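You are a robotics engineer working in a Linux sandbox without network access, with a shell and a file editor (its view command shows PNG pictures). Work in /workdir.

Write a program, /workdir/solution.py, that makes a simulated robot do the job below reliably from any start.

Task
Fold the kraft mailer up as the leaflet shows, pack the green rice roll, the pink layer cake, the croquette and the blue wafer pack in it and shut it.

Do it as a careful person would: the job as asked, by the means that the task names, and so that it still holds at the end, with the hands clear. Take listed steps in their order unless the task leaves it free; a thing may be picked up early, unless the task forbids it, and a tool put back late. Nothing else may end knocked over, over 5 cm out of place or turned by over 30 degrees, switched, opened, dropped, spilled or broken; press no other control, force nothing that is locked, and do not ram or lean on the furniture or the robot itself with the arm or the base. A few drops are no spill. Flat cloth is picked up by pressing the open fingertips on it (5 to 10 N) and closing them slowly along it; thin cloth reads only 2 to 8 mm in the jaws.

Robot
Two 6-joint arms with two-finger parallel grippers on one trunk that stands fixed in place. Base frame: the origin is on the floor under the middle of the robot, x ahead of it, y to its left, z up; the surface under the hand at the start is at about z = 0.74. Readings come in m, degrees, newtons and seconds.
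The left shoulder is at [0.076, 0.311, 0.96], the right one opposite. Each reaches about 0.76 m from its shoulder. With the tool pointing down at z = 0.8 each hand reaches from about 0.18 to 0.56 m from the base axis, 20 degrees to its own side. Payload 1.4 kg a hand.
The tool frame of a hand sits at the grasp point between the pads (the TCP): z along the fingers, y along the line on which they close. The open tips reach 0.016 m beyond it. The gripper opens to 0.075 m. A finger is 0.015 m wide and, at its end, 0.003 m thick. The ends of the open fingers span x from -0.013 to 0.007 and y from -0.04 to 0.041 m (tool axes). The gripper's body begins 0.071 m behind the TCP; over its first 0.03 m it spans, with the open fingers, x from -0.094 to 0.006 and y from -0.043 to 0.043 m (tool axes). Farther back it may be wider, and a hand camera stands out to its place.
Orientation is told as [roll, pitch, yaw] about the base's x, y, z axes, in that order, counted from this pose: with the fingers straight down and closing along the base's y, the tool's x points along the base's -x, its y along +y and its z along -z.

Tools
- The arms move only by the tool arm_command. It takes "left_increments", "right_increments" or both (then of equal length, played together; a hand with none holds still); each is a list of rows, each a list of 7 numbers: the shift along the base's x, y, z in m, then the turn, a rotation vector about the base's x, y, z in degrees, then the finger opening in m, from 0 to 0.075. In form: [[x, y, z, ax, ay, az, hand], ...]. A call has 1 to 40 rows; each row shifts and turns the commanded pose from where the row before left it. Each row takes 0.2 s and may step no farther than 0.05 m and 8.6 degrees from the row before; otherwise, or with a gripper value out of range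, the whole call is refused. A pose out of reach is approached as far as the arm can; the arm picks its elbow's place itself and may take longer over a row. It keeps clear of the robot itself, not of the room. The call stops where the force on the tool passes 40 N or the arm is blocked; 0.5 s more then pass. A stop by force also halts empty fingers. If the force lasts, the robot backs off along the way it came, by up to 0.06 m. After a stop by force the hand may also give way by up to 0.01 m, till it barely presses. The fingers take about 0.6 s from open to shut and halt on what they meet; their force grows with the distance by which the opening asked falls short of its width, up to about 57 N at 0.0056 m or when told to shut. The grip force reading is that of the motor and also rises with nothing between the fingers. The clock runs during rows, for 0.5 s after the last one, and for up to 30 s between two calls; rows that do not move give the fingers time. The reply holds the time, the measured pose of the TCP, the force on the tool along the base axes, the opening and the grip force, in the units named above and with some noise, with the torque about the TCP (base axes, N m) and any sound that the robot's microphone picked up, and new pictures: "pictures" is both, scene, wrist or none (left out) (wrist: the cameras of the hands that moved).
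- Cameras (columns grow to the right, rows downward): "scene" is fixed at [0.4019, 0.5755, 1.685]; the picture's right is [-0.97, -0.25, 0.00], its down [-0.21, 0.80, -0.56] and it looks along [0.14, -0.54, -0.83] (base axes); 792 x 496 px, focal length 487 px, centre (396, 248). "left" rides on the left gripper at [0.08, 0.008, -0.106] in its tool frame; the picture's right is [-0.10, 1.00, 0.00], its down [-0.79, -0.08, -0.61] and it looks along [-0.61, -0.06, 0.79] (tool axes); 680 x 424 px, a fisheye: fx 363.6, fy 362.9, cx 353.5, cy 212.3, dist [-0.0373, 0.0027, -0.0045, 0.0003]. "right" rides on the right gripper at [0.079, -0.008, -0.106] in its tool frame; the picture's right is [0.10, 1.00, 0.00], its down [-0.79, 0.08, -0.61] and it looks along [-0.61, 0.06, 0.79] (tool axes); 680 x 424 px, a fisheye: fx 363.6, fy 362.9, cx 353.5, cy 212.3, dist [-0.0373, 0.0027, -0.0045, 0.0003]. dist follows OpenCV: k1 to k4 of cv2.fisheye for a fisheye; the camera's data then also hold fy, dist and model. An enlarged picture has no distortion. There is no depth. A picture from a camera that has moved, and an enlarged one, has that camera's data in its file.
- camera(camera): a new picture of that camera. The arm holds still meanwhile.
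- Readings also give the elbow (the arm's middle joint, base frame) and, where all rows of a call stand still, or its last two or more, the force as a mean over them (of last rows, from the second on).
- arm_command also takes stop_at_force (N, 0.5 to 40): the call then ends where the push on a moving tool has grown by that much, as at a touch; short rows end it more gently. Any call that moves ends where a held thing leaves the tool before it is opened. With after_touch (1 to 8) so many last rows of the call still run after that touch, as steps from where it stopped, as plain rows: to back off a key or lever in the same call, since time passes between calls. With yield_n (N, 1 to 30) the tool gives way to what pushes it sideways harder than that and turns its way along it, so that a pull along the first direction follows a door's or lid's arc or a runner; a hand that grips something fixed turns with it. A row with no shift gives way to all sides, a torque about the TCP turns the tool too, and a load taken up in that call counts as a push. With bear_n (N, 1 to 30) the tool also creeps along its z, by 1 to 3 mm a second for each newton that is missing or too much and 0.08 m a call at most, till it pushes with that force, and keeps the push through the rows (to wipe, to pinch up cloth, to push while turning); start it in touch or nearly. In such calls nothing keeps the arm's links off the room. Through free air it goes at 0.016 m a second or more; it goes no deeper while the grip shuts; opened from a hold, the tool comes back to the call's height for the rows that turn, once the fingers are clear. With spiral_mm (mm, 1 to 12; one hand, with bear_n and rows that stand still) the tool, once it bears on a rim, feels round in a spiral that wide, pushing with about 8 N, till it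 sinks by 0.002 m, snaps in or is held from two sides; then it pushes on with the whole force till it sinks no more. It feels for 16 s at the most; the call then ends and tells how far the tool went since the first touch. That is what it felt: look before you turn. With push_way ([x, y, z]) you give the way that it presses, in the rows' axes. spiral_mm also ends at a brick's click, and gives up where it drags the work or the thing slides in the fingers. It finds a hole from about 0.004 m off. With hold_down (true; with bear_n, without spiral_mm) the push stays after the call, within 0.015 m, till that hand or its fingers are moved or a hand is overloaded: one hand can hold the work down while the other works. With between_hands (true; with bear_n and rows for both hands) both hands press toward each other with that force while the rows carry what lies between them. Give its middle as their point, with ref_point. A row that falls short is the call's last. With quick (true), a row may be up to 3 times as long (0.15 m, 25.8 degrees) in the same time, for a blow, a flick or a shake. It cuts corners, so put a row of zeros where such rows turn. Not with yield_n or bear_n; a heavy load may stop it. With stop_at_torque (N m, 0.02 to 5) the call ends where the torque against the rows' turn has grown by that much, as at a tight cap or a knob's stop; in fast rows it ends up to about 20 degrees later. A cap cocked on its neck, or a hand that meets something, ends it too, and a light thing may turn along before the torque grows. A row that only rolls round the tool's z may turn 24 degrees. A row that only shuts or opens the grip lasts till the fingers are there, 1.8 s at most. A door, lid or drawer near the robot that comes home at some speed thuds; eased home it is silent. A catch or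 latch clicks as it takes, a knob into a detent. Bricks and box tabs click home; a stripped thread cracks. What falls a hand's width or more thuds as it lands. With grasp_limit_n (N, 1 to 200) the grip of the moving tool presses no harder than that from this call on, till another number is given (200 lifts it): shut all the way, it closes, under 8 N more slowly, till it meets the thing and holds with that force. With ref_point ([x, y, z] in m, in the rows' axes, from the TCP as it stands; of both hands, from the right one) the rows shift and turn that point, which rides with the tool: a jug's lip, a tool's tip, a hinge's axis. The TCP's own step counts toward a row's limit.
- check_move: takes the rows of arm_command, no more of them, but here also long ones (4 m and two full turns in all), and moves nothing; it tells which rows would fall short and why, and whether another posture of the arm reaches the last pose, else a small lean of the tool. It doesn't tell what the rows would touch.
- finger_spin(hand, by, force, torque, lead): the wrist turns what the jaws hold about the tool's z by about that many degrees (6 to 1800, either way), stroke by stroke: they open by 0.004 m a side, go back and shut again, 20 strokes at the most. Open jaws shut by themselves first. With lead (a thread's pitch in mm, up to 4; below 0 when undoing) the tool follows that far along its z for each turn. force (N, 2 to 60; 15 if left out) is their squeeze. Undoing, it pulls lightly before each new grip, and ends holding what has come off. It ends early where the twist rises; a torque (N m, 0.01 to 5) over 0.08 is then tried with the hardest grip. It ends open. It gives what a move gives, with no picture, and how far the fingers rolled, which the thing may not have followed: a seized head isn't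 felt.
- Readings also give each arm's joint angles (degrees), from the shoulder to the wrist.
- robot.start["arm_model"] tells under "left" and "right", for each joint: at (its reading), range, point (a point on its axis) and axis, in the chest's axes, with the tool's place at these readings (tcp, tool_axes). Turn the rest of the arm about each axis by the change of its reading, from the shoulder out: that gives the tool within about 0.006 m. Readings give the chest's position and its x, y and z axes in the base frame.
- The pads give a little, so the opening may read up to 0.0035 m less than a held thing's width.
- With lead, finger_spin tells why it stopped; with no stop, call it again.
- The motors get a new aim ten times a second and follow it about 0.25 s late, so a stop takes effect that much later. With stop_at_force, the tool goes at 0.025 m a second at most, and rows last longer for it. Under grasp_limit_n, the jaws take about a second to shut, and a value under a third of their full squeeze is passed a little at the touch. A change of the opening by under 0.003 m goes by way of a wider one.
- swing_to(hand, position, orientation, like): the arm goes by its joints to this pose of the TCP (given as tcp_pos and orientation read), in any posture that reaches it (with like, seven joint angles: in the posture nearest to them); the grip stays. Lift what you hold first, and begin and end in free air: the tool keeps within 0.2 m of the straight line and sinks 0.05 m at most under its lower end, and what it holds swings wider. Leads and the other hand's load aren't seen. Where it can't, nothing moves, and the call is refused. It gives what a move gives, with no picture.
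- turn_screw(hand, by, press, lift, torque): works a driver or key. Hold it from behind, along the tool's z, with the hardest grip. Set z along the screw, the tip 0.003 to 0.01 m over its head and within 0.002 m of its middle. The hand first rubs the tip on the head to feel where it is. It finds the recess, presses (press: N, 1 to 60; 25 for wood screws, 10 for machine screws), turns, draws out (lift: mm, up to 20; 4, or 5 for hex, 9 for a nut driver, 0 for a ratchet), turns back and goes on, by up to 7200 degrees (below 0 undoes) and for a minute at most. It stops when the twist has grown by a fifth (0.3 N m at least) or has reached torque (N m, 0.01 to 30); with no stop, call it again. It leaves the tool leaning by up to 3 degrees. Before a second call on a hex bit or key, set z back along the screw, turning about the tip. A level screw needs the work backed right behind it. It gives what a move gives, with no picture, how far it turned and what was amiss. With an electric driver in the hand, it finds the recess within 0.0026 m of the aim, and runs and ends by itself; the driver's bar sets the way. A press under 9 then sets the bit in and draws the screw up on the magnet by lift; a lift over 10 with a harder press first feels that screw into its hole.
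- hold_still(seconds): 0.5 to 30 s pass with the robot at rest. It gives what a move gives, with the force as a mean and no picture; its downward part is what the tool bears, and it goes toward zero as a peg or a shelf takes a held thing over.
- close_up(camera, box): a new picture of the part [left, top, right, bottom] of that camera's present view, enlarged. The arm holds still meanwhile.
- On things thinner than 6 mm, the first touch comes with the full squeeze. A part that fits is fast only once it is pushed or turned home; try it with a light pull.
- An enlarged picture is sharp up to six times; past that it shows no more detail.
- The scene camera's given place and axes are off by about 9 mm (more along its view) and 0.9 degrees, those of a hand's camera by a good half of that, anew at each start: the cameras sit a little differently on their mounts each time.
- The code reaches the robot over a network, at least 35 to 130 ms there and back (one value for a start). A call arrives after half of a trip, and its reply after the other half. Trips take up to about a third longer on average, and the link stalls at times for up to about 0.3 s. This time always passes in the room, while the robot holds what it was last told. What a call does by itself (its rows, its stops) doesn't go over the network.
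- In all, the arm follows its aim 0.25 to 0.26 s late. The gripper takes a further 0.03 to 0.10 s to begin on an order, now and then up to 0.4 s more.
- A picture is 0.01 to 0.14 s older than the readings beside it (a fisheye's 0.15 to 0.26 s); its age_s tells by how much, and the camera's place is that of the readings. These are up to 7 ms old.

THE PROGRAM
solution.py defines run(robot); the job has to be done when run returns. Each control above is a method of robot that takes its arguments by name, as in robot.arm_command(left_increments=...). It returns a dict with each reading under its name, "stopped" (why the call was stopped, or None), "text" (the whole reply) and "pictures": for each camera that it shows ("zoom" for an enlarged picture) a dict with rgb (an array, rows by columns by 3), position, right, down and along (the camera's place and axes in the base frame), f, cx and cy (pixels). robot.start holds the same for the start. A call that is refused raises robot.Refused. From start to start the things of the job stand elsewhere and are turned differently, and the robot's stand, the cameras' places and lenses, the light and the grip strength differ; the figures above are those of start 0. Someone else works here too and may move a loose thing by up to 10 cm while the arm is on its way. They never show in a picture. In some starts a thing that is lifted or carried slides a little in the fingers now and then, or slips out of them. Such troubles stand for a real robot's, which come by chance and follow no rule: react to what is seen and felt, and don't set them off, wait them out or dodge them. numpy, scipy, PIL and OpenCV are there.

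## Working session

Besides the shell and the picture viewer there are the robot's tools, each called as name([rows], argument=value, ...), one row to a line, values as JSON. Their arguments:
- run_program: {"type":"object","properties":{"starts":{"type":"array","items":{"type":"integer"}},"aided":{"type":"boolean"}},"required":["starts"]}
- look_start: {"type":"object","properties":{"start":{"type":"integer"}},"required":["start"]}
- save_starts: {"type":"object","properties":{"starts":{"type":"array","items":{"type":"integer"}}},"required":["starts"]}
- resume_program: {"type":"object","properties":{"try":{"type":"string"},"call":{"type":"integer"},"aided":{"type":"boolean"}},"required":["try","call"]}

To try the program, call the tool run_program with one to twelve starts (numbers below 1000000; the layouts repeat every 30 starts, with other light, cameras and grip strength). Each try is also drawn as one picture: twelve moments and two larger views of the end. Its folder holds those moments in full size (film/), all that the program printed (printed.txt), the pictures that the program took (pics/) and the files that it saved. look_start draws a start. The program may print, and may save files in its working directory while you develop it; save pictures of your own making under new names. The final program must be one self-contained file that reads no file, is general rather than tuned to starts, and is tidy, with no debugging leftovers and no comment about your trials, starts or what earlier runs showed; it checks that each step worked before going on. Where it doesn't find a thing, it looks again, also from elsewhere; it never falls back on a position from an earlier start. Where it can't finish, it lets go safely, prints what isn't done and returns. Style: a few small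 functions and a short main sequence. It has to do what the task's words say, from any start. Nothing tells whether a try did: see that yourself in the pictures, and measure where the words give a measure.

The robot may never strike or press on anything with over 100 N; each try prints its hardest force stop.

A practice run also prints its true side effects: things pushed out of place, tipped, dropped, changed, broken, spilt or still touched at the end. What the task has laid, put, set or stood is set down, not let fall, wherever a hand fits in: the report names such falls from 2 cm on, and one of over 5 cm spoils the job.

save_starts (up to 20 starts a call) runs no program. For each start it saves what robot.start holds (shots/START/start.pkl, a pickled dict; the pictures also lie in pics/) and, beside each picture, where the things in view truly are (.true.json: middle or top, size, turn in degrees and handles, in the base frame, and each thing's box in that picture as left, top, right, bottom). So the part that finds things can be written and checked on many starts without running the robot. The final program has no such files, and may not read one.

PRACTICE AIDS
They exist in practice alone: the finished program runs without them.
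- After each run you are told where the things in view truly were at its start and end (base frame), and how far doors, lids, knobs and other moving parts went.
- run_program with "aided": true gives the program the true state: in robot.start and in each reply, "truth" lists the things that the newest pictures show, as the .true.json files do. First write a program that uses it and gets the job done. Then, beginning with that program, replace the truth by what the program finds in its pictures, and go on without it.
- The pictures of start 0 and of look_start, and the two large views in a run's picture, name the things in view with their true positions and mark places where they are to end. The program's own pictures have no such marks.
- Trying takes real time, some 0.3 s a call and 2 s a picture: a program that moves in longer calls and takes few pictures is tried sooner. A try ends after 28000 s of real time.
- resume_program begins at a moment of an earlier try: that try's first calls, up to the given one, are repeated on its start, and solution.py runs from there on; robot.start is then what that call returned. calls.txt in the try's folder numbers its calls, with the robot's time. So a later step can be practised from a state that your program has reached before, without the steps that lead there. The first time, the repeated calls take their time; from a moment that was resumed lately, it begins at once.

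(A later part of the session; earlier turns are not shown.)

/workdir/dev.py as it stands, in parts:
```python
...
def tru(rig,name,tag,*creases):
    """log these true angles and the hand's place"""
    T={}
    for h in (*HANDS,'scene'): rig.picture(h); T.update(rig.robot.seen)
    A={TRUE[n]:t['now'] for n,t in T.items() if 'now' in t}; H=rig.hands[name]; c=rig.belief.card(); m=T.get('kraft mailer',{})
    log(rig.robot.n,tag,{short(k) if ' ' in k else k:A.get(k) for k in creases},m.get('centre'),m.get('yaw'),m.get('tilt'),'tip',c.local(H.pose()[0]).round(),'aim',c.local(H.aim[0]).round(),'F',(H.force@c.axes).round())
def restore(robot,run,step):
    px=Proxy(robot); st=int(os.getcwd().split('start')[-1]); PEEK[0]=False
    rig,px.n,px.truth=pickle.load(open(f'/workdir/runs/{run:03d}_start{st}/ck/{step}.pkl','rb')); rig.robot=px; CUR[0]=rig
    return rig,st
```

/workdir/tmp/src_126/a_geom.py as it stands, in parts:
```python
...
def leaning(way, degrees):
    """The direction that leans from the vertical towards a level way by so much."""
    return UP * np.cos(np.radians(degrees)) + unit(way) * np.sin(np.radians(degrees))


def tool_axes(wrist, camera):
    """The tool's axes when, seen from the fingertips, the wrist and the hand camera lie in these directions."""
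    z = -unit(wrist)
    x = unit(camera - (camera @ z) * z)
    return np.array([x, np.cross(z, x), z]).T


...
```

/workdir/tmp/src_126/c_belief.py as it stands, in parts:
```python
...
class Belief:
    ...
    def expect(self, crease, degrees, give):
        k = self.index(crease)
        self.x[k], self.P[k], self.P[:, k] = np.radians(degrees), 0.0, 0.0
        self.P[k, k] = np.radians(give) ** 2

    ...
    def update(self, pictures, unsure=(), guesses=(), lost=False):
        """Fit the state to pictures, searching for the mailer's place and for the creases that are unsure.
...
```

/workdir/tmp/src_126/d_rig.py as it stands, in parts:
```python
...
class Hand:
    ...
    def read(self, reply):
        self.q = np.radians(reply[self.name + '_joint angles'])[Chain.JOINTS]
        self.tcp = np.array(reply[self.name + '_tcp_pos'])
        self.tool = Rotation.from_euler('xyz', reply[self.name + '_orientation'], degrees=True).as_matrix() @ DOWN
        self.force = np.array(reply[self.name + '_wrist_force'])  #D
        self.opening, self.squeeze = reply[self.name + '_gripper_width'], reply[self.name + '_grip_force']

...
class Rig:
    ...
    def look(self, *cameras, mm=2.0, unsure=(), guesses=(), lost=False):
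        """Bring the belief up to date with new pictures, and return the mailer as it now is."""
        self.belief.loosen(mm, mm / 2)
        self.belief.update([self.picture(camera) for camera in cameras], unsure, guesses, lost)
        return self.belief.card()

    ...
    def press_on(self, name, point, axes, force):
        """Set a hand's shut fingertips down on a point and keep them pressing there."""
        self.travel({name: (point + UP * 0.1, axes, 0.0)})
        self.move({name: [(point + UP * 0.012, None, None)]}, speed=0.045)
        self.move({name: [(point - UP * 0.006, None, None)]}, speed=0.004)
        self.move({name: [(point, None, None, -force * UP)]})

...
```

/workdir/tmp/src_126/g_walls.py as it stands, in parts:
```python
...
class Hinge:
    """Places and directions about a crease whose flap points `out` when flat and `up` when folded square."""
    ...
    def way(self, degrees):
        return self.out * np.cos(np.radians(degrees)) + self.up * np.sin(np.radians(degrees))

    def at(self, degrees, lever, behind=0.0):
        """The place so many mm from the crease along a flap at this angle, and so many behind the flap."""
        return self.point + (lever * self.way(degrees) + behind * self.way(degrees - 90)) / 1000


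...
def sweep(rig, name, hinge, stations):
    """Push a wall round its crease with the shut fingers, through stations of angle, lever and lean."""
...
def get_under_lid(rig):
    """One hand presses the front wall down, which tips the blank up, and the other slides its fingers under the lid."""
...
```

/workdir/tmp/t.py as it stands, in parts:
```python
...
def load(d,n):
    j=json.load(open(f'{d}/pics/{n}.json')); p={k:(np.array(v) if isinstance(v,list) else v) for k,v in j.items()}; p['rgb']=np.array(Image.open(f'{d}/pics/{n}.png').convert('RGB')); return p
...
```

```bash
cd /workdir; grep -H "RETRY\|FAILED" runs/127_*/log.txt | cut -c6-140; sed -n '/== crease_front/,$p' runs/127_start160/log.txt | cut -c1-210; sed -n '/^def scoop/,/^def turn_round/p' src/g_walls.py
```

```text
127_start160/log.txt:RETRY raise_back the back wall did not stay up
127_start160/log.txt:RETRY raise_back the back wall did not stay up
127_start160/log.txt:RETRY raise_back the back wall did not stay up
127_start160/log.txt:FAILED the back wall did not stay up
127_start161/log.txt:RETRY turn_round a hand was stopped on its way
127_start162/log.txt:RETRY second_side the tabs of the left wall did not click home
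127_start162/log.txt:RETRY second_side the tabs of the left wall did not click home
127_start162/log.txt:RETRY second_side the tabs of the left wall did not click home
127_start162/log.txt:FAILED the tabs of the left wall did not click home
== crease_front 40
46 l121 1.00 E(368,86,-175) T-E(-7,-1,0)
table felt 0.5
scoop 1 at -3 0
56 l109 0.95 E(370,85,-175) T-E(-9,0,0) front 42/42
== raise_back 58
62 l151 r127 0.96 E(367,80,-175) T-E(-7,5,0)
73 l82 r65 1.00 E(367,83,-176) T-E(-6,5,1) front 30/29 back 6/5 lid 6/6
82 l47 r16 0.82>0.82 JUMP {'back': -21, 'lid': 6} E(367,82,-175) T-E(-6,6,0) back 12/56 lid 91/4 tuck -11/1
RETRY raise_back the back wall did not stay up
92 l74 r28 s55 0.67>0.74 JUMP {'back': -13} E(366,86,-175) T-E(-5,2,0) back 12/43 lid 91/3 tuck -11/1
96 l56 r28 0.85 E(366,84,-175) T-E(-5,4,0) back 12/44 lid 91/3 tuck -11/1
105 l11 r0 0.88 E(366,82,-176) T-E(-3,2,0) back 12/35 lid 90/5 tuck -11/1
114 l54 r17 0.80>0.82 JUMP {'back': -21, 'lid': 5} E(368,80,-176) T-E(-5,4,0) back 12/55 lid 91/3 tuck -14/1
RETRY raise_back the back wall did not stay up
124 l73 r30 s50 0.68>0.74 JUMP {'back': -11} E(369,82,-176) T-E(-6,2,-0) back 12/43 lid 91/3 tuck -14/1
128 l55 r29 0.85 E(369,80,-177) T-E(-6,4,1) back 12/44 lid 91/3 tuck -14/1
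137 l18 r0 0.89 E(368,79,-177) T-E(-4,2,0) back 12/35 lid 90/5 tuck -14/1 beL 1/-9
146 l51 r23 0.82>0.82 JUMP {'back': -19} E(371,77,-177) T-E(-7,4,0) back 13/57 lid 91/2 tuck -17/1
RETRY raise_back the back wall did not stay up
156 l71 r31 s59 0.68>0.74 JUMP {'back': -11} E(370,79,-177) T-E(-6,2,0) back 13/45 lid 91/1 tuck -17/1
FAILED the back wall did not stay up
def scoop(rig, name, hinge, length, angle):
    """Catch the edge of a flap that lies flat with one finger's pad, and raise the flap by an angle.

    A try that slips off still leaves the edge a little off the table, so that the next one gets under it.
    """
    hand, gap, force = rig.hands[name], 0.066, 5.0

    def pad(point, lean, push=np.zeros(3)):
        axes = tool_axes(leaning(hinge.out, lean), np.cross(UP, hinge.out) * SIDE[name])
        return point - hinge.way(-lean) * gap / 2, axes, gap, push

    def beside(off, z, lean, forward=0.0, down=0.0):
        return pad(hinge.at(0, length + off, -z), lean, -forward * hinge.out - down * UP)

    def catch(lean):
        return [beside(off, z, lean, forward, down) for off, z, forward, down in (
            (9, 10, 0, 0), (9, 5, 0, 0), (9, 1, 0, 0), (9, -1, 0, 2), (6, -1, 2, 3), (2, -1, 4, 3), (-2, -1, force, 3),
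            (-2, -1, force, 3), (0, -1, force, 2), (0, -1, force, 0))]

    rig.move({name: [beside(12, 80, 5), beside(12, 12, 5)]}, speed=0.045)
    rig.move({name: [beside(12, z, 4, down=down) for z, down in ((5, 0), (1, 0), (-1, 2), (-1, 4), (-1, 6))]})
    log('table felt', round(1000 * (hand.pose()[0] - hand.aim[0])[2], 1))  #D
    hinge = Hinge(hinge.point + UP * (hand.pose()[0] - hand.aim[0])[2], hinge.out)
    rig.move({name: catch(4) + [beside(0, 1, 4, force), beside(0, 3, 4, force), beside(0, 3, 4), beside(12, 4, 4)]})
    for lean in (4, 4, 2, 2, 6, 6, 4, 4):
        rig.move({name: catch(lean)})
        before = hand.pose()[0] + hinge.way(-lean) * gap / 2
        rig.move({name: [beside(0, z, lean + more, force) for z, more in ((1, 0), (3, 0), (4, 5), (5, 12), (6, 18))]})
        flown = (before - hand.pose()[0] - hinge.way(-lean - 18) * gap / 2) @ hinge.out
        log('scoop', round(1000 * flown), 'at', round(1000 * (before - hinge.at(0, length)) @ hinge.out), round(1000 * (before - hinge.point)[2]))  #D
        if flown < 0.009:
            break
        rig.move({name: [beside(0, 12, lean)]})
    first = np.degrees(10 / length)
    rig.move({name: [pad(hinge.at(first, length), 38, -force * hinge.out)]
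              + [pad(hinge.at(a, length - 15), 38, hinge.way(a + 90) * 150 / length - forward * hinge.out)
                 for a, forward in zip(np.linspace(2 * first, angle, 5), (force, 4, 2, 2, 2))]}, speed=0.02)
    rig.wait(3)
    rig.move({name: [pad(hinge.at(angle - 15, length - 15), 38), pad(hinge.at(angle - 20, length + 25), 38)]})


def sweep(rig, name, hinge, stations):
    """Push a wall round its crease with the shut fingers, through stations of angle, lever and lean."""
    path = []
    for a, b in zip(stations, stations[1:]):
        for angle, lever, lean in np.linspace(a, b, 2 + int(abs(b[0] - a[0]) / 10))[bool(path):]:
            axes = tool_axes(leaning(hinge.out, lean), np.cross(UP, hinge.out) * SIDE[name])
            push = hinge.way(angle + 90) * np.interp(angle, [20, 60, 135], [0, 130, 190]) / lever
            path.append((hinge.at(angle, lever, 3), axes, 0.0, push))
    rig.move({name: path}, speed=0.025)


class Hold:
    """One hand's pinch on a panel, by which it bends that panel's creases and holds or moves the whole box.

    The point and the directions of the wrist and of the hand camera are given in the flat blank.
    """

    def __init__(self, rig, name, panel, point, wrist, camera, clear=70):
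        self.rig, self.name, self.panel, self.clear = rig, name, panel, clear
        self.point, self.wrist, self.camera = np.r_[point, 0.0][:3], unit([*wrist, 0]), unit([*camera, 0])

    def pose(self, card, off=0.0):
        R = card.R[NAMES.index(self.panel)]
        return card.on(self.panel, *(self.point + off * self.wrist)), tool_axes(R @ self.wrist, R @ self.camera)

    def held(self):
        return self.rig.holds.get(self.name) == self.panel

    def take(self):
        """Pinch the panel, unless the hand has it already."""
        rig, name = self.rig, self.name
        if not self.held():
            rig.travel({name: (*self.pose(rig.belief.card(), self.clear), 0.04)})
            card = rig.look(name)
            tip, axes = self.pose(card)
            rig.move({name: [(*self.pose(card, self.clear), 0.04), (tip, axes, 0.04)]}, speed=0.02)
            log('take', name, self.panel, 1000 * (rig.hands[name].pose()[0] - tip) @ axes)  #D
            if (tip - rig.hands[name].pose()[0]) @ axes[:, 2] > 0.01:
                raise Failed(f'the {name} fingers landed on an edge')
            rig.move({name: [(None, None, 0.02), (None, None, 0.01), (None, None, 0.0)]}, rest=2)
            if rig.hands[name].opening < 0.00055:
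                raise Failed(f'the {name} hand missed the panel that it was to pinch')
            rig.holds[name] = self.panel
        return self

    def lead(self, end, lift=0.0, force=3.0):
        """Move the hand as its panel moves when the mailer goes over to another state."""
        belief, pose = self.rig.belief, self.rig.riding(self.name, self.panel)
        path = [(*pose(Card(state)), -force * UP) for state in np.linspace(belief.x[belief.CARD], end, 7)]
        if lift:
            tip = path[-1][0]
            path = ([(tip + UP * lift, axes, 0.0) for tip, axes, _, _ in path[:1] + path]
                    + [(tip + UP * z, None, None) for z in np.linspace(lift, 0, 5)[1:]]
                    + [(tip, None, None, -share * force * UP) for share in (0.5, 1.0)])
        self.rig.move({self.name: path[1:]}, speed=0.02, turning=6)

    def bend(self, angles, force=3.0):
        belief = self.rig.belief
        end = belief.x.copy()
        end[[belief.index(crease) for crease in angles]] = np.radians(list(angles.values()))
        self.lead(end[belief.CARD], force=force)
        for crease, angle in angles.items():
            belief.expect(crease, angle, 3)
        belief.loosen(3, 1.5)

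    def carry(self, x, y, yaw, lift=0.012):
        belief = self.rig.belief
        end = belief.x[belief.CARD].copy()
        end[:3] = x, y, end[2] + np.radians(wrap(yaw - np.degrees(end[2])))
        self.lead(end, lift)
        belief.x[belief.CARD] = end
        belief.loosen(5, 3)

    def roll(self, degrees, force=3.0):
        """Tip the box by so much about its edge on this hand's side."""
        card = self.rig.belief.card()
        (tip, axes), edge = self.rig.hands[self.name].aim, card.at(-SIDE[self.name] * 92, 0, 0)
        R = spin(card.way(0, -SIDE[self.name]), degrees)
        self.rig.move({self.name: [(edge + R @ (tip - edge), R @ axes, 0.0, -force * UP)]}, turning=4)

    def release(self):
        if self.held():
            tip, axes = self.rig.hands[self.name].aim
            self.rig.holds[self.name] = None
            self.rig.move({self.name: [(None, None, width) for width in (0.004, 0.008, 0.014, 0.022, 0.03)]
                           + [(tip - (self.clear + 10) / 1000 * axes[:, 2], None, None)]})
            self.rig.belief.loosen(3, 1.5)


def front_hold(rig, name):
    u = -SIDE[name]
    return Hold(rig, name, 'front', (u * 59, -100), (u * 0.53, -1), (u, 0))


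def flatten_front(rig, name, force):
    """With the outer finger of the hand that pinches it, press the front wall down and let it rise again.

    Returns whether the wall went nearly flat.
    """
    card, hand, gap = rig.belief.card(), rig.hands[name], 0.04
    hinge = Hinge(card.at(-SIDE[name] * 64, -58, 0.8), card.way(0, -1))
    axes = tool_axes(slanted(card, name, 29, 25), card.way(-SIDE[name], 0))
    across = axes[:, 1] * np.sign(axes[:, 1] @ card.way(0, 1)) * gap / 2

    def pad(angle, push=0.0):
        return hinge.at(angle, 51, 2) + across, axes, gap, push * hinge.way(angle + 85)

    rig.holds[name] = None
    rig.move({name: [pad(88), pad(100, 3), pad(115, 4), pad(130, 4.5), pad(145, 7), pad(155, force - 2), pad(163, force)]},
             speed=0.015)
    rig.wait(8)
    peek(rig, name)  #D
    _, ahead, higher = card.local(hand.pose()[0]) - card.local(hand.aim[0])
    rig.move({name: [pad(145, 4), pad(130), pad(115), pad(100), pad(92), (pad(92)[0] - 0.07 * axes[:, 2], None, None)]})
    rig.belief.loosen(3, 1.5)
    if ahead < -12:
        raise Failed('the finger slid off the front wall')
    rig.belief.expect('front', 98, 6)
    for side in 'LR':
        rig.belief.expect('front ear ' + side, -40, 8)
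    return higher < 5


def crease_front(rig):
    """While one hand holds the base down, the other lifts the front wall off the table."""
    card, name, holder, side = rig.belief.card(), rig.front_hand, rig.lid_hand, SIDE[rig.lid_hand]
    rig.press_on(holder, card.at(30 * side, 15, 1.6), tool_axes(leaning(card.way(0, 1), 45), card.way(-side, 0)), 20)
    card = rig.look(name)
    for _ in range(4):
        if card.angle['front'] < 25:
            scoop(rig, name, Hinge(card.at(30 * side, -58, 0.8), card.way(0, -1)), 61, 74)
            rig.belief.expect('front', 25, 12)
            card = rig.look(name, unsure=['front'])
    if card.angle['front'] < 25:
        raise Failed('the front wall could not be lifted off the table')
    rig.move({name: [(card.at(30 * side, -130, 90), None, None)]})
    rig.lift_off(holder)
    rig.belief.expect('front', card.angle['front'] - 6, 5)


def get_under_lid(rig):
    """One hand presses the front wall down, which tips the blank up, and the other slides its fingers under the lid."""
    card, name, tipper, side = rig.belief.card(), rig.lid_hand, rig.front_hand, SIDE[rig.lid_hand]
    axes = tool_axes(leaning(card.way(0, -1), 15), card.way(-side, 0))
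    rig.travel({name: (card.at(0, 330, 90), tool_axes(leaning(card.way(0, 1), 55), card.way(-side, 0)), 0.0),
                tipper: (card.at(0, -80, 90), axes, 0.0)})
    card = rig.look(*HANDS, mm=4)
    front, back = (Hinge(card.at(0, v * 58, 0.8), card.way(0, v)) for v in (-1, 1))
    under, flat = max(4, card.angle['back'] - 12), card.angle['back'] < 16
    arc = [(front.at(angle, 42, -1), None, None) for angle in np.linspace(card.angle['front'] + 20, 0, 8)]
    sweep(rig, name, back, [(under + 12, 275, 55), (under, 265, 55)])
    if flat:
        rig.move({tipper: arc + [(None, None, None, -2 * UP)]}, speed=0.02)
    peek(rig, tipper)  #D
    sweep(rig, name, back, [(under, 265, 55), (under, 205, 55)])
    if flat:
        rig.move({tipper: arc[::-1] + [(card.at(0, -70, 90), None, None)]}, speed=0.02)
        rig.belief.expect('front', 30, 5)
    return under


def raise_back(rig):
    """While one hand holds the base down, the other bends the back wall over until it will stay upright."""
    name, holder, side = rig.lid_hand, rig.front_hand, SIDE[rig.lid_hand]
    under, card = get_under_lid(rig), rig.belief.card()
    rig.press_on(holder, card.at(0, -28, 1.6), tool_axes(leaning(card.way(0, -1), 45), card.way(-side, 0)), 20)
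    rig.belief.expect('back', under + 3, 4)
    rig.belief.expect('lid', 5, 3)
    card = rig.look(*HANDS, mm=5)
    hinge = Hinge(card.at(0, 58, 0.8), card.way(0, 1))
    low = max(under, 38)  # so low that the fingertips pass the tuck flap's crease without catching in it
    sweep(rig, name, hinge, [(under, 205, 55), (low, 205, 55), (low + 2, 163, 55), (70, 160, 55), (75, 45, 50),
                             (120, 45, 30), (153, 45, 22)])
    rig.wait(15)
    peek(rig, name)  #D
    sweep(rig, name, hinge, [(153, 45, 22), (70, 45, 35), (55, 80, 45)])
    for crease, angle in (('back', 82), ('lid', 0), ('back ear L', -6), ('back ear R', -6)):
        rig.belief.expect(crease, angle, 6)
    rig.move({name: [(card.at(0, 200, 120), None, None)]}, speed=0.045)
    rig.travel({name: (card.at(-60 * side, 290, 240), tool_axes(UP, side * LEFT), 0.075)})
    rig.lift_off(holder, 0.05)
    if rig.look(*HANDS, unsure=['back']).angle['back'] < 68:
        raise Failed('the back wall did not stay up')


def turn_round(rig):
```

```bash
cd /workdir; python - <<'E'
import pickle
for n in range(58,83):
    r=pickle.load(open(f'/workdir/runs/127_start160/rec/{n:04d}.pkl','rb'))
    if r['call']=='camera':
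        t={x['name'][13:]:x.get('now') for x in r['truth'] if x['name'][13:] in('back wall','lid','tuck flap','front wall')}; print(n,'cam',t)
E
grep -n "lid_hand" src/f_flat.py; python rr.py 127_start160 right 63 80 | cut -c1-170; python mont.py runs/127_start160 @film/03,@film/04,@film/05,@ov/0082_l 2 0.9
```

```text
61 cam {'front wall': 41.5, 'tuck flap': 0.5, 'lid': -0.0, 'back wall': 0.0}
62 cam {'front wall': 41.5, 'tuck flap': 0.5, 'lid': -0.0, 'back wall': 0.0}
72 cam {'tuck flap': 1.9, 'front wall': 29.6, 'lid': 5.6, 'back wall': 5.7}
73 cam {'tuck flap': 1.9, 'front wall': 29.6, 'lid': 5.6, 'back wall': 5.7}
81 cam {'front wall': 29.6, 'back wall': 11.5, 'lid': 90.6, 'tuck flap': -10.8}
82 cam {'front wall': 29.6, 'back wall': 11.5, 'lid': 90.6, 'tuck flap': -10.8}
59:    rig.lid_hand, rig.front_hand = HANDS[::side]
63 107.6 {'r': 5} [ 392.9 -252.2  772.9] F [-2.3, 0.9, 1.1] w 0.0001 43.7  
64 110.4 {'l': 11} [ 393.1 -252.4  772.4] F [-2.6, -0.9, 1.0] w 0.0001 43.9  
65 111.8 {'r': 4} [ 388.5 -192.   773.7] F [3.3, -2.5, -2.5] w 0.0001 43.7  
66 114.6 {'l': 11} [ 388.3 -191.9  773.4] F [1.8, -0.9, -1.8] w 0.0001 44.2  
67 116.2 {'l': 5} [ 388.2 -191.9  773.4] F [2.4, -0.3, -1.4] w 0.0001 43.5  
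68 117.2 {'l': 2} [ 388.2 -191.9  773.4] F [2.5, -1.6, -1.0] w 0.0001 43.7  
69 118.8 {'l': 5} [ 388.2 -191.9  773.4] F [0.5, -1.7, -1.4] w 0.0001 43.3  
70 120.3 {'l': 4} [ 388.4 -191.9  773.4] F [2.1, -1.7, -0.7] w 0.0001 43.8  
71 121.4 {} [ 388.3 -191.9  773.4] F [1.5, -1.0, -0.6] w 0.0001 43.7  
72 cam left []
73 cam right []
74 128.3 {'r': 29} [359.7  51.7 796.7] F [-4.0, -8.5, 8.7] w 0.0001 43.7  
75 143.9 {} [359.7  52.  796.1] F [-1.4, -5.7, 8.2] w 0.0001 44.1  
76 146.9 {'r': 12} [369.  -30.1 831. ] F [5.4, 1.9, -1.5] w 0.0001 43.9  
77 148.1 {'r': 3} [ 379.3 -124.9  883.4] F [-3.9, 0.0, -2.1] w 0.0001 43.5  
78 151.6 {'r': 14} [ 318.5 -208.9  997.5] F [6.3, 1.6, 3.0] w 0.0746 0.1  
79 153.4 {'l': 6} [ 318.  -208.2  997.5] F [0.7, 0.0, 0.1] w 0.0746 0.0  
80 154.5 {} [ 318.  -208.3  997.5] F [2.3, 0.3, 0.3] w 0.0746 0.1  
runs/127_start160 ['03_54s', '04_73s', '05_89s', '0082_left']
```

View /workdir/tmp/v.png

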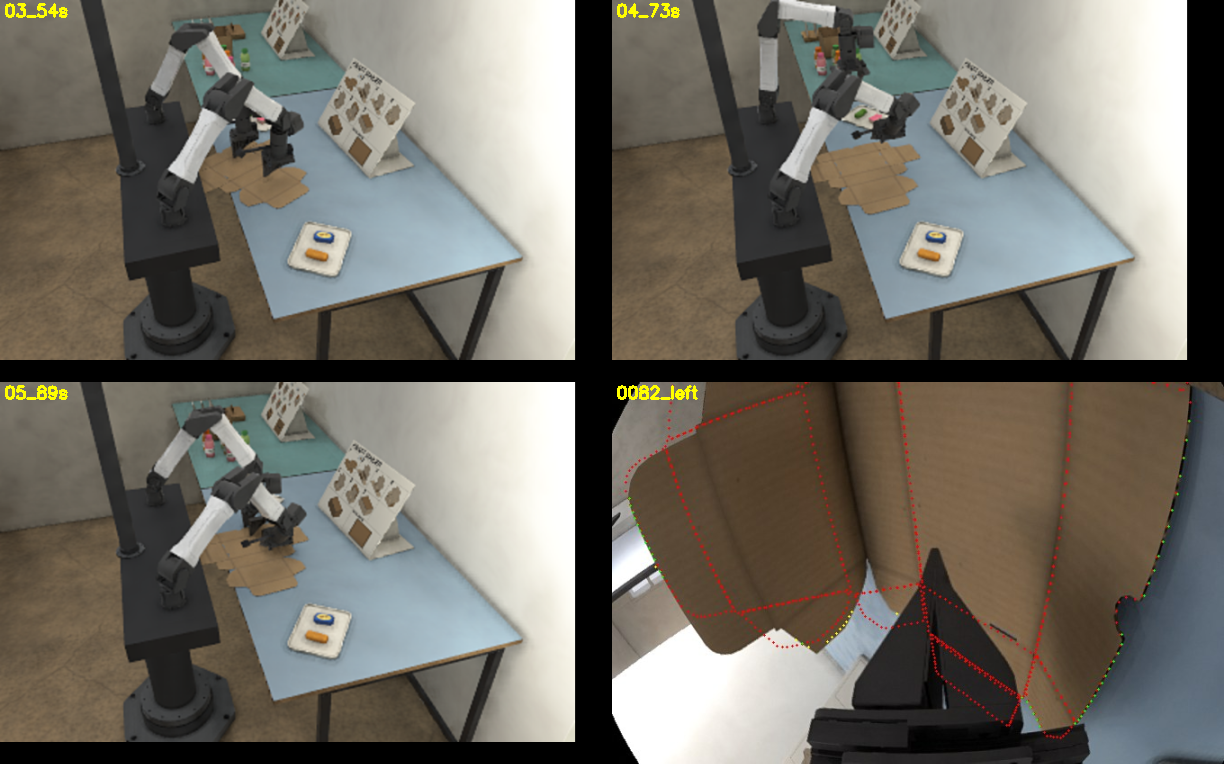

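```bash
cd /workdir; cat > tmp/fc.py <<'E'
import glob,re,pickle
seen=0;rows=[]
for f in sorted(glob.glob('/workdir/runs/*/log.txt')):
    L=open(f).read().split('\n'); d=f[:-8]
    if int(d.split('/')[-1][:3])<96: continue
    i=[k for k,l in enumerate(L) if l.startswith('== raise_back')]
    if not i: continue
    looks=[l for l in L[i[0]+1:i[0]+12] if re.match(r'\d+ l\d+ r\d+ [01]',l)][:3]
    out=[]
    for l in looks[1:3]:
        n=int(l.split()[0]); t={}
        for m in (n-1,n):
            try: r=pickle.load(open(d+f'/rec/{m:04d}.pkl','rb'))
            except: continue
            t.update({x['name'][13:]:x.get('now') for x in r.get('truth',[])})
        out.append([t.get(k) for k in('back wall','lid','tuck flap')])
    if out and out[0][0] is not None: rows.append((d.split('/')[-1].replace('_start','/'),out))
print(len(rows))
print('; '.join('%s %s %s'%(n,'/'.join(str(x) for x in o[0][:2]),'/'.join('%.0f'%x for x in o[1][:2] if x is not None) if len(o)>1 else '') for n,o in rows))
E
python tmp/fc.py; sed -n '/== raise_back/,/== turn_round/p' runs/124_start144/log.txt | cut -c1-160
```

```text
64
097/30 6.0/5.1 82/-0; 097/34 6.1/5.6 82/1; 097/35 5.9/5.4 83/1; 097/47 6.1/5.6 82/0; 097/51 5.7/5.2 82/-0; 097/52 6.0/5.4 84/0; 097/53 5.5/5.0 83/6; 097/55 6.2/5.7 83/0; 097/57 6.1/5.9 82/0; 097/59 6.4/5.6 83/0; 103/68 5.8/5.3 82/2; 103/76 6.4/5.7 84/0; 103/81 5.9/5.2 82/0; 103/82 5.7/5.1 84/0; 103/83 5.9/5.4 83/-0; 103/85 5.3/5.0 82/-0; 103/86 6.4/5.7 83/1; 103/89 5.8/5.2 83/0; 109/100 5.8/5.3 83/-0; 109/101 6.3/5.4 84/-0; 109/102 5.5/5.0 47; 109/116 4.1/3.8 80/-1; 109/91 5.6/5.4 82/-0; 109/92 5.7/5.3 84/0; 109/93 5.8/5.5 81/0; 109/96 6.7/6.0 84/0; 109/97 5.6/5.2 84/-0; 109/99 6.0/5.5 84/1; 118/121 6.1/5.5 84/-0; 118/124 4.8/4.8 17/91; 118/126 6.5/5.9 84/0; 118/133 6.1/5.6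 83/0; 118/134 5.2/4.7 82/2; 118/135 5.9/5.3 83/3; 118/138 6.3/5.7 84/0; 118/139 6.0/5.6 84/0; 118/140 5.4/5.2 84/0; 118/146 6.0/5.4 83/0; 121/124 5.5/5.2 83/3; 121/134 5.3/4.7 84/0; 121/135 5.9/5.1 83/3; 121/138 6.4/5.6 84/3; 121/139 5.8/5.5 85/0; 121/140 6.0/5.2 85/-0; 124/120 4.7/4.3 81/6; 124/123 5.3/5.0 82/6; 124/125 5.4/5.1 85/0; 124/128 6.4/5.8 83/4; 124/136 6.1/5.5 83/3; 124/137 6.2/5.5 83/4; 124/141 5.7/5.2 83/5; 124/144 5.8/5.2 45/5; 124/147 6.3/5.9 83/2; 124/148 5.8/5.6 83/0; 127/151 5.9/5.3 84/-0; 127/152 5.6/5.0 84/0; 127/157 5.9/5.2 83/3; 127/159 6.5/5.6 84/0; 127/160 5.7/5.6 12/91; 127/161 6.6/6.0 84/1; 127/162 5.1/5.0 81/8; 127/172 6.2/5.4 84/0; 127/173 6.5/5.7 84/0; 127/179 5.9/5.4 82/4
== raise_back 49
53 l153 r132 0.97 E(384,94,178) T-E(-8,6,1)
64 l79 r90 0.99 E(386,97,178) T-E(-9,5,1) front 30/29 back 6/4 lid 5/6
73 l97 r236 0.93>0.98 JUMP {'back': -36, 'lid': 5} E(383,96,178) T-E(-7,7,1) back 45/45
RETRY raise_back the back wall did not stay up
83 l121 r200 s220 0.83 E(384,97,178) T-E(-8,6,1)
87 l107 r57 0.98 E(384,97,177) T-E(-8,6,2)
96 l67 r19 1.00 E(387,96,177) T-E(-10,4,1)
105 l80 r124 1.00 E(385,95,178) T-E(-8,5,0) back 83/83
== turn_round 105
```

```bash
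cd /workdir; cat > solution.py <<'E'
import sys; sys.path.insert(0,'/workdir')
import dev
from dev import *
def run(robot):
    rig=restore(robot,127,'raise_back')
    name, holder, side = rig.lid_hand, rig.front_hand, SIDE[rig.lid_hand]
    under, card = get_under_lid(rig), rig.belief.card()
    rig.press_on(holder, card.at(0, -28, 1.6), tool_axes(leaning(card.way(0, -1), 45), card.way(-side, 0)), 20)
    rig.belief.expect('back', under + 3, 4)
    rig.belief.expect('lid', 5, 3)
    card = rig.look(*HANDS, mm=5)
    hinge = Hinge(card.at(0, 58, 0.8), card.way(0, 1))
    st=eval(open('/workdir/tmp/exp.txt').read())
    for a,b in zip(st,st[1:]):
        sweep(rig,name,hinge,[a,b]); tru(rig,name,str(b),'back','lid','tuck')
    print(''.join(l[:110].rstrip()+'\n' for l in open('log.txt') if l.split()[1].startswith('(')))
E
echo "[(4,205,55),(10,205,55),(16,205,55),(24,205,55),(38,205,55),(40,163,55),(55,160,55),(70,160,55),(72,100,52),(75,45,50)]" > tmp/exp.txt; sed -n '/^def restore/,$p' dev.py; grep -n "class Hinge" -A14 src/g_walls.py
```

```text
def restore(robot,run,step):
    px=Proxy(robot); st=int(os.getcwd().split('start')[-1]); PEEK[0]=False
    rig,px.n,px.truth=pickle.load(open(f'/workdir/runs/{run:03d}_start{st}/ck/{step}.pkl','rb')); rig.robot=px; CUR[0]=rig
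    return rig,st
5:class Hinge:
6-    """Places and directions about a crease whose flap points `out` when flat and `up` when folded square."""
7-
8-    def __init__(self, point, out, up=UP):
9-        self.point, self.out, self.up = point, out, up
10-
11-    def way(self, degrees):
12-        return self.out * np.cos(np.radians(degrees)) + self.up * np.sin(np.radians(degrees))
13-
14-    def at(self, degrees, lever, behind=0.0):
15-        """The place so many mm from the crease along a flap at this angle, and so many behind the flap."""
16-        return self.point + (lever * self.way(degrees) + behind * self.way(degrees - 90)) / 1000
17-
18-
19-def scoop(rig, name, hinge, length, angle):
```

resume_program(try="127_start160", call=58, aided=true)

```text
start 160: the program crashed; ended at 102 s after 0 calls; force stops 0; side effects: none; picture: runs/128_start160/film.png
truly, at the start (base frame, m): kraft mailer middle [0.404, 0.022, 0.741], turned -132.0 degrees; green rice roll middle [0.443, 0.435, 0.754], turned -138.0 degrees; kraft mailer inside top [0.407, 0.019, 0.742], turned -132.0 degrees; pink layer cake middle [0.492, 0.372, 0.754], turned -147.0 degrees; croquette middle [0.436, -0.45, 0.754], turned -38.0 degrees; blue wafer pack middle [0.482, -0.385, 0.753], turned -29.0 degrees; kraft mailer right back ear middle [0.391, -0.122, 0.741], turned to 0.0 degrees (shut 90.0, open 0.0); kraft mailer left front ear middle [0.418, 0.165, 0.741], turned to -0.0 degrees (shut 90.0, open 0.0); kraft mailer right inner wall middle [0.277, -0.118, 0.741], turned to -0.0 degrees (shut 90.0, open 0.0); kraft mailer right wall top middle [0.299, -0.094, 0.741], turned to -0.0 degrees (shut 90.0, open 0.0); kraft mailer right lid wing middle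 [0.464, -0.178, 0.741], turned to 0.0 degrees (shut 90.0, open 0.0); kraft mailer front wall middle [0.339, 0.081, 0.741], turned to 0.0 degrees (shut 90.0, open 0.0); kraft mailer right outer wall middle [0.321, -0.069, 0.741], turned to -0.0 degrees (shut 90.0, open 0.0); kraft mailer left outer wall middle [0.487, 0.112, 0.741], turned to -0.0 degrees (shut 90.0, open 0.0); kraft mailer left wall top middle [0.51, 0.137, 0.741], turned to 0.0 degrees (shut 90.0, open 0.0); kraft mailer back wall middle [0.47, -0.039, 0.741], turned to -0.0 degrees (shut 90.0, open 0.0)
truly, at the end (base frame, m): kraft mailer middle [0.36, 0.085, 0.741], turned -175.0 degrees; green rice roll middle [0.443, 0.435, 0.754], turned -138.0 degrees; kraft mailer inside top [0.361, 0.081, 0.742], turned -175.0 degrees; pink layer cake middle [0.492, 0.372, 0.754], turned -147.0 degrees; croquette middle [0.436, -0.45, 0.754], turned -38.0 degrees; blue wafer pack middle [0.482, -0.385, 0.753], turned -29.0 degrees; kraft mailer front wall middle [0.352, 0.166, 0.761], turned to 41.5 degrees (shut 90.0, open 0.0); kraft mailer back wall middle [0.369, -0.003, 0.741], turned to 0.0 degrees (shut 90.0, open 0.0); kraft mailer left front ear middle [0.467, 0.176, 0.761], turned to 0.1 degrees (shut 90.0, open 0.0); kraft mailer left outer wall middle [0.483, 0.097, 0.741], turned to 0.1 degrees (shut 90.0, open 0.0); kraft mailer left back ear middle [0.483, 0.009, 0.741], turned to 0.7 degrees (shut 90.0, open 0.0); kraft mailer left wall top middle [0.516, 0.1, 0.741], turned to -0.1 degrees (shut 90.0, open 0.0); kraft mailer right front ear middle [0.238, 0.154, 0.761], turned to 0.1 degrees (shut 90.0, open 0.0); kraft mailer lid middle [0.377, -0.091, 0.741], turned to -0.0 degrees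 (shut 90.0, open 0.0); kraft mailer left inner wall middle [0.548, 0.103, 0.741], turned to -0.0 degrees (shut 90.0, open 0.0); kraft mailer right back ear middle [0.254, -0.013, 0.741], turned to 0.7 degrees (shut 90.0, open 0.0)
truly, parts that move: kraft mailer right back ear turns from 90 (shut) to 0 (open) degrees: 0 at the start, 0 to 0.7 on the way, 0.7 at the end; kraft mailer left front ear turns from 90 (shut) to 0 (open) degrees: -0 at the start, -0 to 0.1 on the way, 0.1 at the end; kraft mailer right inner wall turns from 90 (shut) to 0 (open) degrees: -0 at the start, -0 to -0 on the way, -0 at the end; kraft mailer right wall top turns from 90 (shut) to 0 (open) degrees: -0 at the start, -0 to -0 on the way, -0 at the end; kraft mailer right lid wing turns from 90 (shut) to 0 (open) degrees: 0 at the start, 0 to 1 on the way, 1 at the end; kraft mailer front wall turns from 90 (shut) to 0 (open) degrees: 0 at the start, 0 to 77.5 on the way, 41.5 at the end; kraft mailer right outer wall turns from 90 (shut) to 0 (open) degrees: -0 at the start, -0 to 0.1 on the way, 0 at the end; kraft mailer left outer wall turns from 90 (shut) to 0 (open) degrees: -0 at the start, -0 to 0.2 on the way, 0.1 at the end
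Traceback (most recent call last):
  File "solution.py", line 6, in run
    name, holder, side = rig.lid_hand, rig.front_hand, SIDE[rig.lid_hand]
                         ^^^^^^^^^^^^
AttributeError: 'tuple' object has no attribute 'lid_hand'
```

```bash
cd /workdir; sed -i 's/rig=restore/rig,_=restore/' solution.py; sed -n '/== first_ears/,$p' runs/127_start162/log.txt | cut -c1-230 | head -48
```

```text
== first_ears 123
126 l129 1.00 E(429,2,-91) T-E(1,3,1) front 98/99
take left front [ 1.4 -1.1  1.1]
131 r187 0.99 E(426,3,-91) T-E(1,3,1) front 90/91
137 r163 1.00 E(426,5,-90) T-E(1,5,1) beR 101/90
143 r149 1.00 E(426,6,-91) T-E(0,4,1) feR 94/89 beR 101/89
148 l220 r206 0.99 E(426,5,-90) T-E(-0,4,0)
== second_ears 148
151 r159 1.00 E(425,6,-91) T-E(1,3,1) back 59/59 beR 101/90
take right front [2.9 0.9 4.5]
156 l188 0.99 E(424,3,-91) T-E(0,5,1) beR 101/90
162 l186 0.99 E(425,-0,-92) T-E(-2,5,1) beL 101/90
168 l137 1.00 E(424,-1,-91) T-E(-2,6,1) feL 94/89 beL 101/89
== first_side 168
171 l122 0.99 E(424,0,-91) T-E(-2,5,1) beL 101/89
take left back ear L [0.9 1.3 1.5]
slant 43
178 r132 0.99 E(421,-3,-92) T-E(1,8,1) tilt1 back 92/93 beL 83/84
189 r80 0.98 E(419,3,-94) T-E(0,5,1) beL 86/84 oR 88/89 tR 87/87 iR 11/11
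  ! 194  heard: click, click
push 19 2
== second_side 197
199 l133 0.99 E(417,5,-94) T-E(0,3,1) tilt1 feL 90/89 feR 90/91 tR 91/90 iR 89/90
210 l15 0.95 E(415,6,-95) T-E(6,-12,-0) beL 93/84 oL 67/87 tL 79/87 iL 31/11
  ! 217 stopped in row 4 (left hand): the held thing left the tool; the commanded pose is now the  
push 19 2
push 24 2
push 28 2
push 30 2
push 30 2
247 l120 s144 0.86 E(423,-23,-98) T-E(1,3,1) lid -4/4 iL 81/55
RETRY second_side the tabs of the left wall did not click home
257 l144 r118 s54 0.74 E(422,-23,-98) T-E(2,3,1) beL 90/84 oL 51/52 tL 30/50 iL 81/52
260 r115 0.97 E(422,-24,-97) T-E(2,4,0)
take right outer R [ 3.  -2.1 -0.7]
264 l119 0.98 E(421,-23,-97) T-E(2,3,0)
272 l98 0.99 E(423,-31,-97) T-E(0,9,0) oL 90/88 tL 30/87 iL 81/11 wL 3/1
push 19 2
push 24 2
push 28 2
push 30 2
push 30 2
304 l108 s156 0.88 E(423,-63,-99) T-E(1,3,1) iL 81/55
RETRY second_side the tabs of the left wall did not click home
314 l145 r130 s81 0.76 E(423,-62,-99) T-E(1,2,1) oL 52/53 tL 31/47 iL 81/55
317 r141 0.96 E(424,-62,-99) T-E(-0,2,1)
take right outer R [ 3.5 -1.  -1.9]
321 l123 0.99 E(424,-62,-99) T-E(0,4,1)
```

resume_program(try="127_start160", call=58, aided=true)

```text
start 160: the program ran to its end; ended at 146 s after 60 calls; force stops 0; side effects: order box is still touched; order box back is still touched; picture: runs/129_start160/film.png
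truly, at the start (base frame, m): kraft mailer middle [0.404, 0.022, 0.741], turned -132.0 degrees; green rice roll middle [0.443, 0.435, 0.754], turned -138.0 degrees; kraft mailer inside top [0.407, 0.019, 0.742], turned -132.0 degrees; pink layer cake middle [0.492, 0.372, 0.754], turned -147.0 degrees; croquette middle [0.436, -0.45, 0.754], turned -38.0 degrees; blue wafer pack middle [0.482, -0.385, 0.753], turned -29.0 degrees; kraft mailer right back ear middle [0.391, -0.122, 0.741], turned to 0.0 degrees (shut 90.0, open 0.0); kraft mailer left front ear middle [0.418, 0.165, 0.741], turned to -0.0 degrees (shut 90.0, open 0.0); kraft mailer right inner wall middle [0.277, -0.118, 0.741], turned to -0.0 degrees (shut 90.0, open 0.0); kraft mailer right wall top middle [0.299, -0.094, 0.741], turned to -0.0 degrees (shut 90.0, open 0.0); kraft mailer right lid wing middle [0.464, -0.178, 0.741], turned to 0.0 degrees (shut 90.0, open 0.0); kraft mailer front wall middle [0.339, 0.081, 0.741], turned to 0.0 degrees (shut 90.0, open 0.0); kraft mailer right outer wall middle [0.321, -0.069, 0.741], turned to -0.0 degrees (shut 90.0, open 0.0); kraft mailer left outer wall middle [0.487, 0.112, 0.741], turned to -0.0 degrees (shut 90.0, open 0.0); kraft mailer left wall top middle [0.51, 0.137, 0.741], turned to 0.0 degrees (shut 90.0, open 0.0); kraft mailer back wall middle [0.47, -0.039, 0.741], turned to -0.0 degrees (shut 90.0, open 0.0)
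truly, at the end (base frame, m): kraft mailer middle [0.361, 0.089, 0.741], turned -175.0 degrees; kraft mailer inside top [0.361, 0.085, 0.742], turned -175.0 degrees; pink layer cake middle [0.492, 0.372, 0.754], turned -147.0 degrees; croquette middle [0.436, -0.45, 0.754], turned -38.0 degrees; blue wafer pack middle [0.482, -0.385, 0.753], turned -29.0 degrees; kraft mailer back wall middle [0.367, 0.024, 0.771], turned to 75.7 degrees (shut 90.0, open 0.0); kraft mailer front wall middle [0.353, 0.173, 0.756], turned to 29.9 degrees (shut 90.0, open 0.0); kraft mailer lid middle [0.368, 0.007, 0.857], turned to 4.9 degrees (shut 90.0, open 0.0); kraft mailer right back ear middle [0.252, 0.014, 0.77], turned to 0.6 degrees (shut 90.0, open 0.0); kraft mailer right lid wing middle [0.262, -0.002, 0.859], turned to 0.9 degrees (shut 90.0, open 0.0); kraft mailer left back ear middle [0.481, 0.035, 0.77], turned to 0.7 degrees (shut 90.0, open 0.0); kraft mailer left lid wing middle [0.475, 0.017, 0.859], turned to 0.9 degrees (shut 90.0, open 0.0); kraft mailer right front ear middle [0.239, 0.162, 0.756], turned to 0.1 degrees (shut 90.0, open 0.0); kraft mailer right outer wall middle [0.238, 0.078, 0.741], turned to -0.0 degrees (shut 90.0, open 0.0); kraft mailer left outer wall middle [0.483, 0.1, 0.741], turned to 0.0 degrees (shut 90.0, open 0.0); kraft mailer tuck flap middle [0.369, -0.006, 0.941], turned to 0.6 degrees (shut 90.0, open 0.0)
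truly, parts that move: kraft mailer right back ear turns from 90 (shut) to 0 (open) degrees: 0 at the start, 0 to 0.7 on the way, 0.6 at the end; kraft mailer left front ear turns from 90 (shut) to 0 (open) degrees: -0 at the start, -0 to 0.1 on the way, 0.1 at the end; kraft mailer right inner wall turns from 90 (shut) to 0 (open) degrees: -0 at the start, -0 to -0 on the way, -0 at the end; kraft mailer right wall top turns from 90 (shut) to 0 (open) degrees: -0 at the start, -0.1 to -0 on the way, -0.1 at the end; kraft mailer right lid wing turns from 90 (shut) to 0 (open) degrees: 0 at the start, 0 to 1 on the way, 0.9 at the end; kraft mailer front wall turns from 90 (shut) to 0 (open) degrees: 0 at the start, 0 to 41.5 on the way, 29.9 at the end; kraft mailer right outer wall turns from 90 (shut) to 0 (open) degrees: -0 at the start, -0.1 to -0 on the way, -0 at the end; kraft mailer left outer wall turns from 90 (shut) to 0 (open) degrees: -0 at the start, -0 to 0.2 on the way, 0 at the end
78 (10, 205, 55) {'back': 8.5, 'lid': 7.9, 'tuck': 2.6} [0.361, 0.089, 0.741] -175.0 0 tip [ -0. 264.  32.] ai
83 (16, 205, 55) {'back': 11.6, 'lid': 10.2, 'tuck': 3.5} [0.361, 0.089, 0.741] -175.0 0 tip [  0. 258.  53.]
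88 (24, 205, 55) {'back': 15.8, 'lid': 13.2, 'tuck': 4.7} [0.361, 0.089, 0.741] -175.0 0 tip [  1. 249.  80.]
93 (38, 205, 55) {'back': 28.4, 'lid': 12.6, 'tuck': 4.4} [0.361, 0.089, 0.741] -175.0 0 tip [  2. 223. 122.]
98 (40, 163, 55) {'back': 29.4, 'lid': 17.4, 'tuck': 5.2} [0.361, 0.089, 0.741] -175.0 0 tip [  0. 187. 105.]
103 (55, 160, 55) {'back': 44.4, 'lid': 16.3, 'tuck': 1.2} [0.361, 0.089, 0.741] -175.0 0 tip [  3. 152. 129.]
108 (70, 160, 55) {'back': 59.6, 'lid': 15.3, 'tuck': 1.1} [0.361, 0.089, 0.741] -175.0 0 tip [  0. 116. 150.]
113 (72, 100, 52) {'back': 65.0, 'lid': 11.2, 'tuck': 0.7} [0.361, 0.089, 0.741] -175.0 0 tip [ 4. 93. 96.] ai
118 (75, 45, 50) {'back': 75.7, 'lid': 4.9, 'tuck': 0.6} [0.361, 0.089, 0.741] -175.0 0 tip [ 3. 69. 50.] aim
```

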